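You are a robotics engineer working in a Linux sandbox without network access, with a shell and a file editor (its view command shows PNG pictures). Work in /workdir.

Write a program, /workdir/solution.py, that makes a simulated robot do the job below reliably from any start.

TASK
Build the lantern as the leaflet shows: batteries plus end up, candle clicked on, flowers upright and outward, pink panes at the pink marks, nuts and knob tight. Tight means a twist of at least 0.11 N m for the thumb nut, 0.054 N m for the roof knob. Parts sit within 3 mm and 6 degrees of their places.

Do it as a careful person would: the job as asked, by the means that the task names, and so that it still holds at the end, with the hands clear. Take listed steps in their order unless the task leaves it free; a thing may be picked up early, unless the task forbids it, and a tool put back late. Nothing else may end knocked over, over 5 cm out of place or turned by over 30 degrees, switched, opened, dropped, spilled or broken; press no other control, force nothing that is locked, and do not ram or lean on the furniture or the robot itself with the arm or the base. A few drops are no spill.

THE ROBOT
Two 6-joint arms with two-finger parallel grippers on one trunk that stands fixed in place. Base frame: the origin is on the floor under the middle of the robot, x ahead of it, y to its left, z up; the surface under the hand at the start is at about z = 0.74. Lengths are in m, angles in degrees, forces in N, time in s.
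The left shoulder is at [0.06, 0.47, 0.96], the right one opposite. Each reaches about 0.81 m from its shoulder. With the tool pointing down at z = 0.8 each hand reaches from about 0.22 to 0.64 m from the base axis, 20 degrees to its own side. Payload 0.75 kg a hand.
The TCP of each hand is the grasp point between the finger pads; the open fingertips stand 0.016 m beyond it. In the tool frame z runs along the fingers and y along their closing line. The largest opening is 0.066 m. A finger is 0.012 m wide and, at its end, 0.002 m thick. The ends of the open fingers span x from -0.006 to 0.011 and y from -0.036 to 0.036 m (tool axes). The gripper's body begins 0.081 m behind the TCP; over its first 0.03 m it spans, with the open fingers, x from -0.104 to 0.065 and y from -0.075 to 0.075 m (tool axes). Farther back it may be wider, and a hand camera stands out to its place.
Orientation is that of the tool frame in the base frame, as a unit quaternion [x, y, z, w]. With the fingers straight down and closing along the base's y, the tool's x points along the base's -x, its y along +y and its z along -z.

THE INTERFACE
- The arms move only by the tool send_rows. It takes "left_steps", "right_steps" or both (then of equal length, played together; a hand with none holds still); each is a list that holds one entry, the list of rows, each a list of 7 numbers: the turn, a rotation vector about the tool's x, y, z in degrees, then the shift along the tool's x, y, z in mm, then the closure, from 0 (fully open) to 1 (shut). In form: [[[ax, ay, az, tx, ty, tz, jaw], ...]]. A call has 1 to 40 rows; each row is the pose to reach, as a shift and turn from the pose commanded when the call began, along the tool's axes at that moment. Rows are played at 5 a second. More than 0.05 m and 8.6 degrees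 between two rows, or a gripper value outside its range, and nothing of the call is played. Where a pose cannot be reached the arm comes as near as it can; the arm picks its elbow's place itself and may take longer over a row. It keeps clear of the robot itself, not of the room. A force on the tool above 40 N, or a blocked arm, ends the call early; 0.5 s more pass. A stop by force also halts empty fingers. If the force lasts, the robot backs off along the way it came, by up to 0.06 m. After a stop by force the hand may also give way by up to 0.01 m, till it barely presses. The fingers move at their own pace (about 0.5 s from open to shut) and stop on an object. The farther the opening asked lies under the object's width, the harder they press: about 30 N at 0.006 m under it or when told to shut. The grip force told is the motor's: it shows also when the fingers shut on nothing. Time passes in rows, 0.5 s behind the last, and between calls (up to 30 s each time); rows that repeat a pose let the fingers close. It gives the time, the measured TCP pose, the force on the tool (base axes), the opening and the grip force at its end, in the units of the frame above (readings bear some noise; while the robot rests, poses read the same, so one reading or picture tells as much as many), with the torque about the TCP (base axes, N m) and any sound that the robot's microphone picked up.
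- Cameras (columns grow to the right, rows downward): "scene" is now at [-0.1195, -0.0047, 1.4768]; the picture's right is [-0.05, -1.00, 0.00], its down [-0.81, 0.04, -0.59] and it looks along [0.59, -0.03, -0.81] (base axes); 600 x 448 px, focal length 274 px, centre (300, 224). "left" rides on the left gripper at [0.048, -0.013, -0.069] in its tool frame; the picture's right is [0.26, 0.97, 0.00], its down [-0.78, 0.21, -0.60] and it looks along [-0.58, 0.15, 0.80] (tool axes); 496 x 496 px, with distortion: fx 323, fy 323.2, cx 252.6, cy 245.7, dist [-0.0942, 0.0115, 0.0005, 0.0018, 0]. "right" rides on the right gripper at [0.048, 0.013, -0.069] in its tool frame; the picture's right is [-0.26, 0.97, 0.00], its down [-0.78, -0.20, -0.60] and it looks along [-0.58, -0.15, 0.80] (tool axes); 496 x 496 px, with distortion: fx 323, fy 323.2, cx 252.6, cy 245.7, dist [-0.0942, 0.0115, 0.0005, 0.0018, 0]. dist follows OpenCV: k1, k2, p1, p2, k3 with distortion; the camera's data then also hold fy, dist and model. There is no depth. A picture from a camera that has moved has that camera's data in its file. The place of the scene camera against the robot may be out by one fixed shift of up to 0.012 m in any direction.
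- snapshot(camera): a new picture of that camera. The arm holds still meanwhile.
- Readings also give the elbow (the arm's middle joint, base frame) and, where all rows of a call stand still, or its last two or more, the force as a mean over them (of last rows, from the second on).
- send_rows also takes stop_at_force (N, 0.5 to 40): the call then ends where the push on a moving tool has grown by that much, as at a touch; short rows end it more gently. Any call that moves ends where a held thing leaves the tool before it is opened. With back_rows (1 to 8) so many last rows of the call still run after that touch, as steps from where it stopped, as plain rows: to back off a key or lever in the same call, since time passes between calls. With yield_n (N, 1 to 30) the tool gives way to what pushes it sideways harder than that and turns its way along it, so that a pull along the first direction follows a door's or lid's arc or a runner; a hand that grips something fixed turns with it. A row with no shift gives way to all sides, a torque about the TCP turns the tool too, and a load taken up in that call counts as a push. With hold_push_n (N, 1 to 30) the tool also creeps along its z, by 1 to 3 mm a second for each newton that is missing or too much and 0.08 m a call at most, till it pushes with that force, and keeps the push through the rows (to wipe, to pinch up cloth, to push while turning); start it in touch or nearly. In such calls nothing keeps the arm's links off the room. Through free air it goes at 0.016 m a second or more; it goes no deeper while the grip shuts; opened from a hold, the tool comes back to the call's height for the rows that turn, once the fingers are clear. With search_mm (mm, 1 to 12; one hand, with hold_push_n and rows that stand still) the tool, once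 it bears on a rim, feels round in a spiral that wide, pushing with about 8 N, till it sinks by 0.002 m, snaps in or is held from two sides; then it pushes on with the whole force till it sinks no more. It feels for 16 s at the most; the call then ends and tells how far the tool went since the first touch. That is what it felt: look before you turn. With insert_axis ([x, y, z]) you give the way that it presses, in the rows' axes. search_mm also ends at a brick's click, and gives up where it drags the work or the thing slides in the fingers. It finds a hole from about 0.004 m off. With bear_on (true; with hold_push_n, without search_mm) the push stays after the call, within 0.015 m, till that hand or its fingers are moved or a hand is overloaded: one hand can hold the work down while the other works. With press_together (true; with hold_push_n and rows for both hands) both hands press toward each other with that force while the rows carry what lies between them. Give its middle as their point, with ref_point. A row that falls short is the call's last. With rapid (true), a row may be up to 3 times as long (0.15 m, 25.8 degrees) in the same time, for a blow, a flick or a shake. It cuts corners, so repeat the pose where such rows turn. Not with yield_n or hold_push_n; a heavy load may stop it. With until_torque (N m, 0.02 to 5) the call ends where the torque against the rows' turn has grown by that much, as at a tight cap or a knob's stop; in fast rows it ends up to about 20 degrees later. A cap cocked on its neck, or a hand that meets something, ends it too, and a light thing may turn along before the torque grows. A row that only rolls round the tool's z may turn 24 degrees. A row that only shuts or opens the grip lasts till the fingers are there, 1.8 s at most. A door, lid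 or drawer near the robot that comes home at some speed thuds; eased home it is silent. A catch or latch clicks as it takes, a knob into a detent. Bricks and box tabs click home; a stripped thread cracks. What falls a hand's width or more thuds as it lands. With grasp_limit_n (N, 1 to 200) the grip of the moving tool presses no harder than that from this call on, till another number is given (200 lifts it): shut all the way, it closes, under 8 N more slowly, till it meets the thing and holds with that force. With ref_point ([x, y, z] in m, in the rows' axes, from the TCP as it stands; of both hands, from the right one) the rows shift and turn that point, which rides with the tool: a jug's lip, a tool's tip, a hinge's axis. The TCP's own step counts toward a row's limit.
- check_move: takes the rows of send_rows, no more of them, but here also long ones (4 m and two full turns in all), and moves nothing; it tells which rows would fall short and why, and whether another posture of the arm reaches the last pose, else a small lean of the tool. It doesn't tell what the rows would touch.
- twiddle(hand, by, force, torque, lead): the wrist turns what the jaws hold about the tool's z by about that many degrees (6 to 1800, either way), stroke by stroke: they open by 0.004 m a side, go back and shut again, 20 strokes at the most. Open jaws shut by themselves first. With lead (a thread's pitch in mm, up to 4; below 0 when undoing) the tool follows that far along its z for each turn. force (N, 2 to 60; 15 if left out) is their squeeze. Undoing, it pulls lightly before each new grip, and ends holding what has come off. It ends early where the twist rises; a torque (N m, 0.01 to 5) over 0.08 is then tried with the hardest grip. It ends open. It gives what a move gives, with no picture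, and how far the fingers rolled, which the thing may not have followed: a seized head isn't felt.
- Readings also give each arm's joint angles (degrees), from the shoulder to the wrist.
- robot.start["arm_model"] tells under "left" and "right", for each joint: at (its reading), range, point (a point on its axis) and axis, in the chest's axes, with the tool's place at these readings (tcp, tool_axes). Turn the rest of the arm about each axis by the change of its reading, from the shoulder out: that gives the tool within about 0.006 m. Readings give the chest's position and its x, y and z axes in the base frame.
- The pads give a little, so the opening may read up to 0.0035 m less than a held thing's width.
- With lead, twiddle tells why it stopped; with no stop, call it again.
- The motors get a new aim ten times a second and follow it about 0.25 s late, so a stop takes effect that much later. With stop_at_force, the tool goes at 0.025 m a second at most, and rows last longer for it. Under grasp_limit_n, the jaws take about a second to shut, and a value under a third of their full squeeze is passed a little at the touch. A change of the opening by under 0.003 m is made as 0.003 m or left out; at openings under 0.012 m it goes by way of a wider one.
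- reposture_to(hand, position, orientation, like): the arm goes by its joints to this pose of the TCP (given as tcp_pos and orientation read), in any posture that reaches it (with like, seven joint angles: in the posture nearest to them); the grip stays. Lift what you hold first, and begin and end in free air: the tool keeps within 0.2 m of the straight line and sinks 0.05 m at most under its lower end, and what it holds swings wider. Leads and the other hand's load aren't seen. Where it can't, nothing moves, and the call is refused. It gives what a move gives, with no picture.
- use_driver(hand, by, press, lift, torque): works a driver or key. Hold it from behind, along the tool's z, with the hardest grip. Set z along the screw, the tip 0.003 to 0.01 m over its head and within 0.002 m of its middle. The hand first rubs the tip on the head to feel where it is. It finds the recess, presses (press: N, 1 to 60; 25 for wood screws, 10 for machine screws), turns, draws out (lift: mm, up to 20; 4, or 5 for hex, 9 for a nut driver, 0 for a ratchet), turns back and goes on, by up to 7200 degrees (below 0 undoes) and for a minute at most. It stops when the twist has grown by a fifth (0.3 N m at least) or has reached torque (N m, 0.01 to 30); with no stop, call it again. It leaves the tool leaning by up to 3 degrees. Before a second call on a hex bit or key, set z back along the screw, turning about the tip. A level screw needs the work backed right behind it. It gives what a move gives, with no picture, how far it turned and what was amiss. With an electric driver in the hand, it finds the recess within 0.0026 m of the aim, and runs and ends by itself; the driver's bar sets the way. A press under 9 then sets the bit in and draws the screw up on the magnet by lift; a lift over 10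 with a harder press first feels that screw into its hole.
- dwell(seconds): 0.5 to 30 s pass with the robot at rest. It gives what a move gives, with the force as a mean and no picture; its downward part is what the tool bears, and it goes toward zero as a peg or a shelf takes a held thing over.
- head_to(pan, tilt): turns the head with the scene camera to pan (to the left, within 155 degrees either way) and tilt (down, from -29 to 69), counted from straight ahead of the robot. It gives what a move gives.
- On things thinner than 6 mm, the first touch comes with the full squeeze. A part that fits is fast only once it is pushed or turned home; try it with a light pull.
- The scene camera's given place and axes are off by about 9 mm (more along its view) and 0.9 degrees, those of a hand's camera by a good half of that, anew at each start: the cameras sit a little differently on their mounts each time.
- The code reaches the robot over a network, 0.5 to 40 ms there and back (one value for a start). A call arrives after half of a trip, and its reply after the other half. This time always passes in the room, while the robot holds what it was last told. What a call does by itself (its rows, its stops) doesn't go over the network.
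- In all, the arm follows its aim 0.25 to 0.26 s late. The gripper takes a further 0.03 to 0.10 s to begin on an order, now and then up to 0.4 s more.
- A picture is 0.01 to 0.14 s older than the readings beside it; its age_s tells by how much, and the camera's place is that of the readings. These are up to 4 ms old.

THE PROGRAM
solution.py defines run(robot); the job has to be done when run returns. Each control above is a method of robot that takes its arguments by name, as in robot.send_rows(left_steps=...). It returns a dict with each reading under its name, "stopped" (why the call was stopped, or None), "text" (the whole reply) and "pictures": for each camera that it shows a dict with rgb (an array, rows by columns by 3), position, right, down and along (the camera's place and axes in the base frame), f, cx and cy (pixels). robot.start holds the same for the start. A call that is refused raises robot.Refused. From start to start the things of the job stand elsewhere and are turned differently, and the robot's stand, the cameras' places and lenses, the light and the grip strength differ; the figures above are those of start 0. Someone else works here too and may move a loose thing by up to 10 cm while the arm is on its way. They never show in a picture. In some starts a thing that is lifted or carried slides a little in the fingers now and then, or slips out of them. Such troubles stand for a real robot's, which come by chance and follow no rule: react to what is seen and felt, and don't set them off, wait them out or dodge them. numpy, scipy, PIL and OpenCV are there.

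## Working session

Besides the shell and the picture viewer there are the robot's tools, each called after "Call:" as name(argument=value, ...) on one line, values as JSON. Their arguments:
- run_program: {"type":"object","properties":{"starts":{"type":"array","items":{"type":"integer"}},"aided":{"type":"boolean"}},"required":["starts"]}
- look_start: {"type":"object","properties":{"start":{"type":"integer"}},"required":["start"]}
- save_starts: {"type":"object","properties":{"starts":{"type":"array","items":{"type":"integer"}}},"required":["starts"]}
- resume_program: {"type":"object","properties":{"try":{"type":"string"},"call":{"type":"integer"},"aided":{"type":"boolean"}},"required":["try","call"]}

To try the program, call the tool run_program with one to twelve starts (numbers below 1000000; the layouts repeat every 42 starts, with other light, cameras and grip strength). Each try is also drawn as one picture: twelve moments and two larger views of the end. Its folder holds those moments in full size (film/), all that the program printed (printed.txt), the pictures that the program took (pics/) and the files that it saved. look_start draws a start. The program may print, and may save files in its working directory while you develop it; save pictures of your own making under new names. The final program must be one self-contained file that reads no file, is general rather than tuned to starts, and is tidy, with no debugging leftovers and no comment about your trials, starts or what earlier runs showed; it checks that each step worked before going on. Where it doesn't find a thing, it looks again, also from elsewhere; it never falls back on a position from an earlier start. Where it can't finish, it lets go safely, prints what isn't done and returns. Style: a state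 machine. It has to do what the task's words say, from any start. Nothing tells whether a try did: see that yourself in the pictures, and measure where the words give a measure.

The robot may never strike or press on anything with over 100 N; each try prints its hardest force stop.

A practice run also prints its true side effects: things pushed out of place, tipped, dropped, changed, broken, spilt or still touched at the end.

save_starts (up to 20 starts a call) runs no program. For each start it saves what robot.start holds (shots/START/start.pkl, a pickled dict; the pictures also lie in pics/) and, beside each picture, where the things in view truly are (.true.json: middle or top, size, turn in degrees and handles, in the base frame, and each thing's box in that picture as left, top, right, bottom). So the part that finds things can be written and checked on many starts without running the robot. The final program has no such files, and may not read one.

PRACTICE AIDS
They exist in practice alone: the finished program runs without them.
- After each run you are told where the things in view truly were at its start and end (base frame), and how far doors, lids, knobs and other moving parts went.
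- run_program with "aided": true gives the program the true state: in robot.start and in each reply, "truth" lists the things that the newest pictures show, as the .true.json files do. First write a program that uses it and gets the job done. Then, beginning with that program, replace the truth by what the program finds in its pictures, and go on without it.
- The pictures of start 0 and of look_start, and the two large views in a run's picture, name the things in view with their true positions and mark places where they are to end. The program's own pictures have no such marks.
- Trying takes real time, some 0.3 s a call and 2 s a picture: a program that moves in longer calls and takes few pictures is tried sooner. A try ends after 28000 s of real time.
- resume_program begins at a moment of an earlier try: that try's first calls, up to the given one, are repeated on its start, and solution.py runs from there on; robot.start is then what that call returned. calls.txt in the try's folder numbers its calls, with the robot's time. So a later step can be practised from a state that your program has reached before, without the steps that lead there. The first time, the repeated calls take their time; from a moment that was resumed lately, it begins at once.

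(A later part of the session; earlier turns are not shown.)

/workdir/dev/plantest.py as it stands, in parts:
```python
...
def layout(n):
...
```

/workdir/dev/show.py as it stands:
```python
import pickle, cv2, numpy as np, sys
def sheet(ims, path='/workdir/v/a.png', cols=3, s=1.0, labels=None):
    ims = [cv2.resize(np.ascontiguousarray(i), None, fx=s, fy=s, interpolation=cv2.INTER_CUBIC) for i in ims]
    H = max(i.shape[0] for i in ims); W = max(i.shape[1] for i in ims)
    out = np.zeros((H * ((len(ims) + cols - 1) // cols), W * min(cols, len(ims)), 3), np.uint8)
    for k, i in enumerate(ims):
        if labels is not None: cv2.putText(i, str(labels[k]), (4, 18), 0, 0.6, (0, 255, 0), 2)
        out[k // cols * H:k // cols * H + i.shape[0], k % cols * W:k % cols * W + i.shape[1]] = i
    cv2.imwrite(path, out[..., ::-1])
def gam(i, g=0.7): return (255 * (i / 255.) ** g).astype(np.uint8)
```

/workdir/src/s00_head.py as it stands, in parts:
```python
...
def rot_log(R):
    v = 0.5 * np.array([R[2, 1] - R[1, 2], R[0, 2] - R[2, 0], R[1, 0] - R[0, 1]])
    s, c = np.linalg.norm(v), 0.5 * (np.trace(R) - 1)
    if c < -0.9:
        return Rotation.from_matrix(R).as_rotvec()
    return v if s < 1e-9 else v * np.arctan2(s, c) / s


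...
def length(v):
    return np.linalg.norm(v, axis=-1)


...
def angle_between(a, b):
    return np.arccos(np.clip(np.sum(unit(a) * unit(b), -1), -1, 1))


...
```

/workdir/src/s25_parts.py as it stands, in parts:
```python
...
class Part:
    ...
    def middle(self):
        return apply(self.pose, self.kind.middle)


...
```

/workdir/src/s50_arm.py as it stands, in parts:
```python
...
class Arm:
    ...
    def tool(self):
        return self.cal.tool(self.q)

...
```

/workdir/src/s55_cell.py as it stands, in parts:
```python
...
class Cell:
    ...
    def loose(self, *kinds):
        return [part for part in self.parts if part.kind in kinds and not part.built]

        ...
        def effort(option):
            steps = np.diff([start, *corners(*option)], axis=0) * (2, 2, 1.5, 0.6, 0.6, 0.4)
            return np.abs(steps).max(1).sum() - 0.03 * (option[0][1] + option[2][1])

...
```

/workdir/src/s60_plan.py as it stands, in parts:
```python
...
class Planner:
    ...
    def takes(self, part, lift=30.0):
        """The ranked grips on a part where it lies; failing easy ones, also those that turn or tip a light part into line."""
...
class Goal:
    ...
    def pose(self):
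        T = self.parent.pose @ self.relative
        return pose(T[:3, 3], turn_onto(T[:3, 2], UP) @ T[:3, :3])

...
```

```bash
cd /workdir/dev; cat plantest.py ed.py; cat harness.py
```

```text
from harness import *
import s80_job
def layout(n):
    st,T=shot(n); rb=Rb(); rb.start=st; b=Builder(rb); cell=b.cell; kit=kit_of(T); sc=Picture(st['pictures']['scene']); find_kit(sc)
    cell.lay_out(pose(kit),find_leaflet(sc))
    for a in cell.arms: a.q=a.aim=cell.rest_posture(a)
    for t in T:
        k=KINDS[t['name']]; p=next((p for p in cell.lost() if p.kind is k),None)
        if p:
            p.pose=true_pose(t,kit); c=np.array(t['centre'])*1e3-kit
            if 3<t['tilt']<60:
                h=np.pi if c[0]<-195 else 0 if c[0]>125 else np.sign(c[1])*np.pi/2; R=rot_z(h)@rot_y(t['tilt']*DEG)@rot_z(-h)@p.pose[:3,:3]; p.pose=pose(c-R[:,2]*t['size'][2]*500,R)
    return b
if __name__=='__main__':
  for n in map(int,sys.argv[1:]):
    b=layout(n); cell=b.cell; out=[]; t0=time.time()
    while b.goals:
        g=b.goal
        if b.known():
            b.choose(); t=time.time()
            try: b.planner.first_step(b.part,g,30); c=b.planner.chain; s=f'{c[0]:.1f}{c[1][0][0]}{c[2].arm.hand[0].upper()}'
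            except Trouble: s=f'FAIL{b.part.middle.round()}'
            out.append(g.kind.name[-4:]+':'+s+(f'({time.time()-t:.0f}s)' if time.time()-t>3 else '')); p=b.part
        else: p=cell.loose(g.kind)[0]
        p.pose,p.built=g.pose,True; b.advance()
    print(n,' '.join(out),f'{time.time()-t0:.0f}s',flush=True)
def sub(f,a,b):
    f='/workdir/src/'+f; s=open(f).read(); assert s.count(a)==1,(f,a,s.count(a)); open(f,'w').write(s.replace(a,b))
def between(f,a,z,b):
    f='/workdir/src/'+f; s=open(f).read(); i=s.index(a); j=s.index(z,i); open(f,'w').write(s[:i]+b+s[j:])
import sys; sys.path.insert(0,'/workdir/src')
from s80_job import *
import pickle,time
np.set_printoptions(precision=2,suppress=True,linewidth=200)
KINDS={'battery holder':HOLDER,'battery':BATTERY,'corner post':POST,'pink flower pane':PANES[0],'blue flower pane':PANES[1],'top frame':FRAME,'lantern roof':ROOF,'candle':CANDLE,'thumb nut':NUT,'roof knob':KNOB}
def kit_of(truth):
    fr=[t for t in truth if t['name']=='top frame'][0]['centre']; return np.array([fr[0]*1e3+90,fr[1]*1e3-300,751.])
def true_pose(t,kit):
    R=rot_z(t['yaw']*DEG+np.pi/2)
    if t['tilt']>60: R=R@rot_y(np.pi/2)
    return pose(np.array(t['centre'])*1e3-kit-R[:,2]*t['size'][2]*500,R)
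def P(t,kit): return Part(KINDS[t['name']],true_pose(t,kit))
from show import sheet,gam
def overlay(p,C,group,hide=(),s=2,col=(255,0,0),im=None,g=0.65,rad=12):
    if im is None: im=cv2.resize(gam(p.rgb,g),None,fx=s,fy=s,interpolation=cv2.INTER_CUBIC)
    for shape,T in group:
        Pts,D=Fit([(p,C,list(hide))],[(shape,np.eye(4))]).visible(T,3000)[0]
        for u in p.project(apply(inverse(C)@T,Pts)): cv2.circle(im,tuple(np.int32((u*s+(s-1)/2)*16)),rad,col,-1,16,4)
    return im
import json
def shot(n):
    st=pickle.load(open(f'/workdir/shots/{n}/start.pkl','rb')); T={}
    for c in('scene','left','right'):
        for t in json.load(open(f'/workdir/shots/{n}/pics/000_{c}.true.json'))['things']: T[t['name'],tuple(t['centre'])]=t
    return st,list(T.values())
class Rb: pass
class Proxy:
    """Counts and logs the calls."""
    def __init__(s,robot,n=0): s.r,s.n,s.start,s.Refused,s.truth,s.log=robot,n,robot.start,robot.Refused,{},[]
    def __getattr__(s,name):
        f=getattr(s.r,name)
        def g(**k):
            r=f(**k); s.n+=1
            if r.get('truth'): s.truth=r['truth']
            if name=='check_move':
                if 'short' in r['text']: print('   ?? call',s.n,r['text'][:10],r['text'][r['text'].find('(row'):][:90])
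            elif name!='snapshot':
                s.log.append((s.n,name,{a:b for a,b in r.items() if a not in('pictures','truth')},k))
                if r.get('stopped'): print('   !! call',s.n,'stopped:',r['stopped'])
                for l in r['text'].split('\n'):
                    if 'out of reach' in l or 'sound' in l.lower() or 'heard' in l.lower(): print('   !! call',s.n,l)
            return r
        return g
class Keep(pickle.Pickler):
    def persistent_id(s,o):
        if isinstance(o,Proxy): return 'robot'
        for n,k in KINDS.items():
            if o is k: return 'k'+n
            if o is k.shape: return 's'+n
        if o is BASE: return 'B'
        if o is BASE.shape: return 'b'
        if isinstance(o,dict) and 'pictures' in o and 'text' in o: return 'reply'
def save_state(name,obj):
    with open(name,'wb') as f: Keep(f).dump(obj)
def load_state(name,robot):
    class U(pickle.Unpickler):
        def persistent_load(s,i): return robot if i=='robot' else BASE if i=='B' else BASE.shape if i=='b' else {} if i=='reply' else KINDS[i[1:]] if i[0]=='k' else KINDS[i[1:]].shape
    return U(open(name,'rb')).load()
COUNT=[0]
def dump_fit(pictures,T,part,tag,n):
    """Saves crops of the pictures with the fitted outline."""
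    ims=[]
    for p in pictures:
        Q=apply(inverse(p.camera),apply(T,part.kind.middle)); uv=p.project(Q); r=min(260,max(35,length(part.shape.skin-part.kind.middle).max()*1.3)*p.focal[0]/max(Q[2],20)); px=400; s=px/(2*r)
        uv=np.clip(uv,min(r,248),max(496-r,248)) if p.size[0]>400 else uv
        M=np.array([[s,0,px/2-s*uv[0]],[0,s,px/2-s*uv[1]]]); im=cv2.warpAffine(gam(p.rgb,.6),M,(px,px),flags=cv2.INTER_CUBIC)
        Pts,D=Fit([(p,p.camera,p.hands)],[(part.shape,np.eye(4))]).visible(T,500)[0]
        for u in p.project(apply(inverse(p.camera)@T,Pts)): cv2.circle(im,tuple(np.int32((M@[*u,1])*16)),12,(255,0,0),-1,16,4)
        cv2.putText(im,f'c{n} {tag}',(4,16),0,.5,(0,255,0),1); ims.append(im)
    if ims: cv2.imwrite(f'fit{n:04d}_{COUNT[0]:03d}.jpg',np.hstack(ims)[...,::-1]); COUNT[0]+=1
def instrument():
    """Saves the state before every look, and an overlay of every fit."""
    look,measure=Eyes.look,Eyes.measure
    def look2(self,arm,picture=None):
        picture=picture or self.cell.snapshot(arm.hand)
        d=dict(rgb=cv2.imencode('.png',picture.rgb)[1],f=picture.focal[0],fy=picture.focal[1],cx=picture.centre[0],cy=picture.centre[1],dist=picture.dist,position=picture.told[:3,3]/1000,right=picture.told[:3,0],down=picture.told[:3,1],along=picture.told[:3,2])
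        save_state(f'look{self.cell.robot.n:04d}{arm.hand[0]}.pkl',(self,arm,d))
        return look(self,arm,picture)
    def measure2(self,part,pictures,*a,**k):
        m=measure(self,part,pictures,*a,**k); dump_fit(pictures,m.pose,part,f'{m.share:.2f}',self.cell.robot.n); return m
    Eyes.look,Eyes.measure=look2,measure2
    identify=Finder.identify
    def identify2(self,kinds,point,pictures,without=(),hints=()):
        s=identify(self,kinds,point,pictures,without,hints)
        if s: dump_fit([v[0] for v in self.views(point,s.kind.radius,pictures,without)],s.pose,Part(s.kind,s.pose),f'id {s.edges:.2f} {s.colour:.2f}',self.cell.robot.n)
        return s
    Finder.identify=identify2
import glob
def rundir(r): return sorted(glob.glob(f'/workdir/runs/{r}') or glob.glob(f'/workdir/runs/{r}*'))[-1]
def load_look(run,n):
    eyes,arm,d=load_state(glob.glob(f'{rundir(run)}/look{n:04d}?.pkl')[0],None); d['rgb']=cv2.imdecode(d['rgb'],1); return eyes,arm,Picture(d)
def fitdims(make,x,views,T,cov,steps=(.7,.3,.15),slack=(0.3,0)):
    x=np.array(x,float); vs=[(p,p.camera,getattr(p,'hide',[])) for p in views]; T0=T
    def score(x,T):
        m=Fit(vs,[(make(*x),np.eye(4))],slack).refine(T,T0,cov,(2,1.6,1.6)); return m.share,m.pose,m.shares
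    T=Fit(vs,[(make(*x),np.eye(4))],slack).solve(T,cov,8).pose
    best,T,sh=score(x,T)
    for st in steps:
        for rep in range(3):
            better=False
            for i in range(len(x)):
                for d in(st,-st,2*st,-2*st):
                    y=x.copy(); y[i]+=d; s,T2,s2=score(y,T)
                    if s>best+1e-4: best,x,T,sh=s,y,T2,s2; better=True; break
            if not better: break
    print('dims',x.round(2),'share',sh,'pose',T[:3,3],T[:3,2]); return x,T
def crops(views,shape,T,half,px=500,g=.7,mid=(0,0,8),dots=True):
    ims=[]
    for p in views:
        Q=apply(inverse(p.camera),apply(T,mid)); uv=p.project(Q); r=half*p.focal[0]/Q[2]; s=px/2/r
        M=np.array([[s,0,px/2-s*uv[0]],[0,s,px/2-s*uv[1]]]); im=cv2.warpAffine(gam(p.rgb,g),M,(px,px),flags=cv2.INTER_CUBIC)
        Pts,D=Fit([(p,p.camera,getattr(p,'hide',[]))],[(shape,np.eye(4))]).visible(T,3000)[0]
        for u in p.project(apply(inverse(p.camera)@T,Pts)) if dots else (): cv2.circle(im,tuple(np.int32((M@[*u,1])*16)),14,(255,0,0),-1,16,4)
        ims.append(im)
    return ims
SURV=[0,1,2,3,7,11,16,22,27,33,38,41]
def survey(n,run='036'):
    d=pickle.load(open(f'/workdir/runs/{run}_start{n}/survey.pkl','rb')); rb=Rb(); rb.start=d['start']
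    cell=Cell(rb); sc=Picture(d['scene']); find_kit(sc); cell.lay_out(d['kit'],find_leaflet(sc)); return d,cell,Eyes(cell)
def set_view(cell,o):
    for a,q,g in zip(cell.arms,o['q'],o['gap']): a.q,a.aim,a.gap=q,q,g
    data=dict(o['data']); data['rgb']=cv2.imdecode(data['rgb'],1)
    return cell.arms[HANDS.index(o['hand'])],Picture(data)
def surv(n):
    d,cell,eyes,pics=load_state(f'/workdir/v/surv{n}.pkl',None); out=[]
    for o,C,hands,shares,mat in pics:
        arm,p=set_view(cell,o); p.camera,p.hands,p.shares,p.mat=C,hands,shares,mat; out.append(p.cut())
    for a in cell.arms: a.q=a.aim=cell.rest_posture(a)
    kit=kit_of(d['truth']); return d,cell,eyes,out,[P(t,kit) for t in d['truth'] if t['name'] in KINDS]

def dev_run(robot,resume=None,until=None):
    """Runs the builder with logging and a checkpoint at each choose."""
    robot=Proxy(robot,resume[1] if resume else 0); instrument(); t0=time.time()
    b=load_state(f'{rundir(resume[0])}/ck{resume[1]}.pkl',robot) if resume else Builder(robot)
    for name in ('choose','plan','screw','verify','search'):
        def wrapped(self,f=getattr(Builder,name),name=name):
            self.resume_at=name; save_state(f'ck{robot.n}.pkl',self)
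            if name=='choose':
                note('  time',int(time.time()-t0),'cpu',int(time.process_time()))
                if until is not None and 19-len(self.goals)>=until: return self.finish
            return f(self)
        wrapped.__name__=name; setattr(Builder,name,wrapped)
    try: b.run(getattr(b,b.resume_at) if resume else b.locate_kit)
    finally: pickle.dump(robot.log,open('log.pkl','wb'))
    import resource; print('calls',robot.n,'time',int(time.time()-t0),'cpu',int(time.process_time()),'MB',resource.getrusage(0).ru_maxrss//1024,'goals left',len(b.goals))

def solids_overlay(p,C,things,s=2,g=.6,col=(255,0,0)):
    im=cv2.resize(gam(p.rgb,g),None,fx=s,fy=s,interpolation=cv2.INTER_CUBIC)
    for shape,T in things:
        Q=apply(inverse(C)@T,shape.skin); Q=Q[p.inside(Q)]
        for u in p.project(Q): cv2.circle(im,tuple(np.int32((u*s+(s-1)/2)*16)),14,col,-1,16,4)
    return im
def view(run,n,s=1.6):
    eyes,arm,p=load_look(run,n); cell=eyes.cell; p=eyes.look(arm,p)
    return solids_overlay(p,p.camera,[t for a in cell.arms for t in cell.burden(a)[1:]]+[(cell.base.shape,cell.base.pose)],s)
```

```bash
cd /workdir/dev; cat > t.py <<'E'
from plantest import *
for n in map(int,sys.argv[1:]):
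    b=layout(n); cell=b.cell; pl=b.planner
    for p in cell.loose(HOLDER,BATTERY,CANDLE):
        if p.pose is None: continue
        e=pl.effort(p)
        if e>4.5:
            out=[]
            for o in cell.loose(POST,*PANES,FRAME,ROOF,CANDLE,BATTERY,HOLDER):
                if o is not p and o.pose is not None and length((o.middle-p.middle)[:2])<220:
                    T,o.pose=o.pose,None; out.append((o.kind.name[:4]+o.kind.name[-4:],T[:2,3].round().tolist(),round(float(pl.effort(p)),1))); o.pose=T
            print(n,cell.kit[:2,3].round(),p.kind.name,p.middle.round(),'tilt',int(angle_between(p.pose[:3,2],UP)/DEG),'effort',round(float(e),1),out,flush=True)
E
(python t.py $(seq 0 20) | grep -v leaflet) > /tmp/a.txt & (python t.py $(seq 21 41) | grep -v leaflet) > /tmp/b.txt; wait; cat /tmp/a.txt /tmp/b.txt
```

```text
2 [480.   0.] battery [104. 186.  25.] tilt 0 effort 8.3 [('cornpost', [65.0, 150.0], 3.2), ('cornpost', [65.0, 210.0], 1.4), ('cornpost', [65.0, 270.0], 6.5), ('cornpost', [65.0, 330.0], 8.3)]
9 [530.   0.] battery [ 143. -133.   -4.] tilt 90 effort 30.0 [('pinkpane', [5.0, -180.0], 30.0), ('pinkpane', [75.0, -180.0], 7.0), ('bluepane', [75.0, -310.0], 30.0), ('battlder', [-75.0, -150.0], 30.0)]
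12 [480.   0.] battery [ 98. 144.  25.] tilt 0 effort 30.0 [('cornpost', [65.0, 150.0], 0.5), ('cornpost', [65.0, 210.0], 30.0), ('cornpost', [65.0, 270.0], 30.0), ('cornpost', [65.0, 330.0], 30.0)]
12 [480.   0.] battery [ 144. -111.   -4.] tilt 90 effort 30.0 [('pinkpane', [5.0, -180.0], 30.0), ('pinkpane', [75.0, -180.0], 4.4), ('bluepane', [75.0, -310.0], 30.0)]
25 [480.   0.] battery [109. 205.  25.] tilt 0 effort 4.8 [('cornpost', [65.0, 150.0], 4.8), ('cornpost', [65.0, 210.0], 0.8), ('cornpost', [65.0, 270.0], 3.0), ('cornpost', [65.0, 330.0], 4.8), ('batttery', [27.0, 233.0], 4.8)]
30 [480.   0.] battery [124. 165.  14.] tilt 0 effort 8.6 [('cornpost', [65.0, 150.0], 1.9), ('cornpost', [65.0, 210.0], 2.7), ('cornpost', [65.0, 270.0], 6.9), ('cornpost', [65.0, 330.0], 8.6)]
33 [480. -50.] battery [143. -80.  -4.] tilt 90 effort 4.8 [('pinkpane', [5.0, -180.0], 4.8), ('pinkpane', [75.0, -180.0], 4.8)]
38 [530.   0.] battery [128.  75.  14.] tilt 0 effort 30.0 [('cornpost', [65.0, 150.0], 3.6), ('cornpost', [65.0, 210.0], 30.0), ('cornpost', [65.0, 270.0], 30.0), ('batttery', [-25.0, 141.0], 30.0)]
39 [480.   0.] battery [127.  97.  14.] tilt 0 effort 30.0 [('cornpost', [65.0, 150.0], 0.9), ('cornpost', [65.0, 210.0], 30.0), ('cornpost', [65.0, 270.0], 30.0)]
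40 [530.   0.] battery holder [ 152. -317.   12.] tilt 0 effort 30.0 [('pinkpane', [5.0, -180.0], 30.0), ('bluepane', [5.0, -310.0], 6.5), ('pinkpane', [75.0, -180.0], 30.0), ('bluepane', [75.0, -310.0], 0.4)]
41 [530. -50.] battery [128. 138.  14.] tilt 0 effort 30.0 [('cornpost', [65.0, 150.0], 30.0), ('cornpost', [65.0, 210.0], 30.0), ('cornpost', [65.0, 270.0], 30.0), ('cornpost', [65.0, 330.0], 30.0), ('batttery', [20.0, 300.0], 30.0), ('roofroof', [-58.0, 151.0], 30.0)]
```

```bash
cd /workdir/dev; cat > t.py <<'E'
from plantest import *
for n,pos in ((41,(128,138)),(9,(143,-133)),(38,(128,75))):
    b=layout(n); cell=b.cell; pl=b.planner
    p=min(cell.loose(BATTERY),key=lambda p:length(p.middle[:2]-pos))
    print(n,[(t[1][:3,3].round(),(rot_log(t[1][:3,:3])/DEG).round()) for t in cell.fixed[3:]])
    near=sorted(cell.loose(POST,*PANES),key=lambda o:length((o.middle-p.middle)[:2]))[:4]
    for o in near:
        o.pose=None; t=pl.takes(p); print('  ',[(a.hand,g,round(float(s.cost),1),int(angle_between(s.tool[:3,2],-UP)/DEG)) for a,g,s in t[:5]])
E
python t.py | grep -v leaflet
```

```text
41 [(array([217.,  36.,   0.]), array([ 0., -0., -4.]))]
   []
   [('left', 12, 1.6, 60), ('left', 10, 1.8, 50), ('left', 8, 2.6, 40), ('left', 9, 2.9, 40), ('left', 14, 3.1, 70)]
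   [('left', 12, 1.6, 60), ('left', 10, 1.6, 50), ('left', 14, 2.4, 70), ('left', 34, 2.5, 50), ('left', 8, 2.6, 40)]
   [('left', 12, 1.6, 60), ('left', 10, 1.6, 50), ('left', 14, 2.4, 70), ('left', 34, 2.5, 50), ('left', 8, 2.6, 40)]
9 [(array([165., -80.,   0.]), array([0., 0., 0.])), (array([165.,  80.,   0.]), array([0., 0., 0.]))]
   [('right', 35, 7.0, 40)]
   [('right', 33, 6.2, 50), ('right', 35, 7.0, 40)]
   [('right', 33, 6.2, 50), ('right', 35, 7.0, 40)]
   [('right', 33, 6.2, 50), ('right', 35, 7.0, 40)]
38 [(array([215.,  79.,   0.]), array([  0.,  -0., -13.]))]
   [('left', 10, 3.6, 50), ('left', 9, 6.4, 40)]
   [('left', 11, 1.9, 50), ('left', 10, 2.1, 50), ('left', 12, 2.4, 60), ('left', 14, 3.2, 70), ('left', 36, 4.0, 60)]
   [('left', 11, 1.9, 50), ('left', 10, 2.1, 50), ('left', 12, 2.4, 60), ('left', 14, 3.2, 70), ('left', 36, 4.0, 60)]
   [('left', 11, 1.9, 50), ('left', 10, 2.1, 50), ('left', 12, 2.4, 60), ('left', 14, 3.2, 70), ('left', 36, 4.0, 60)]
```

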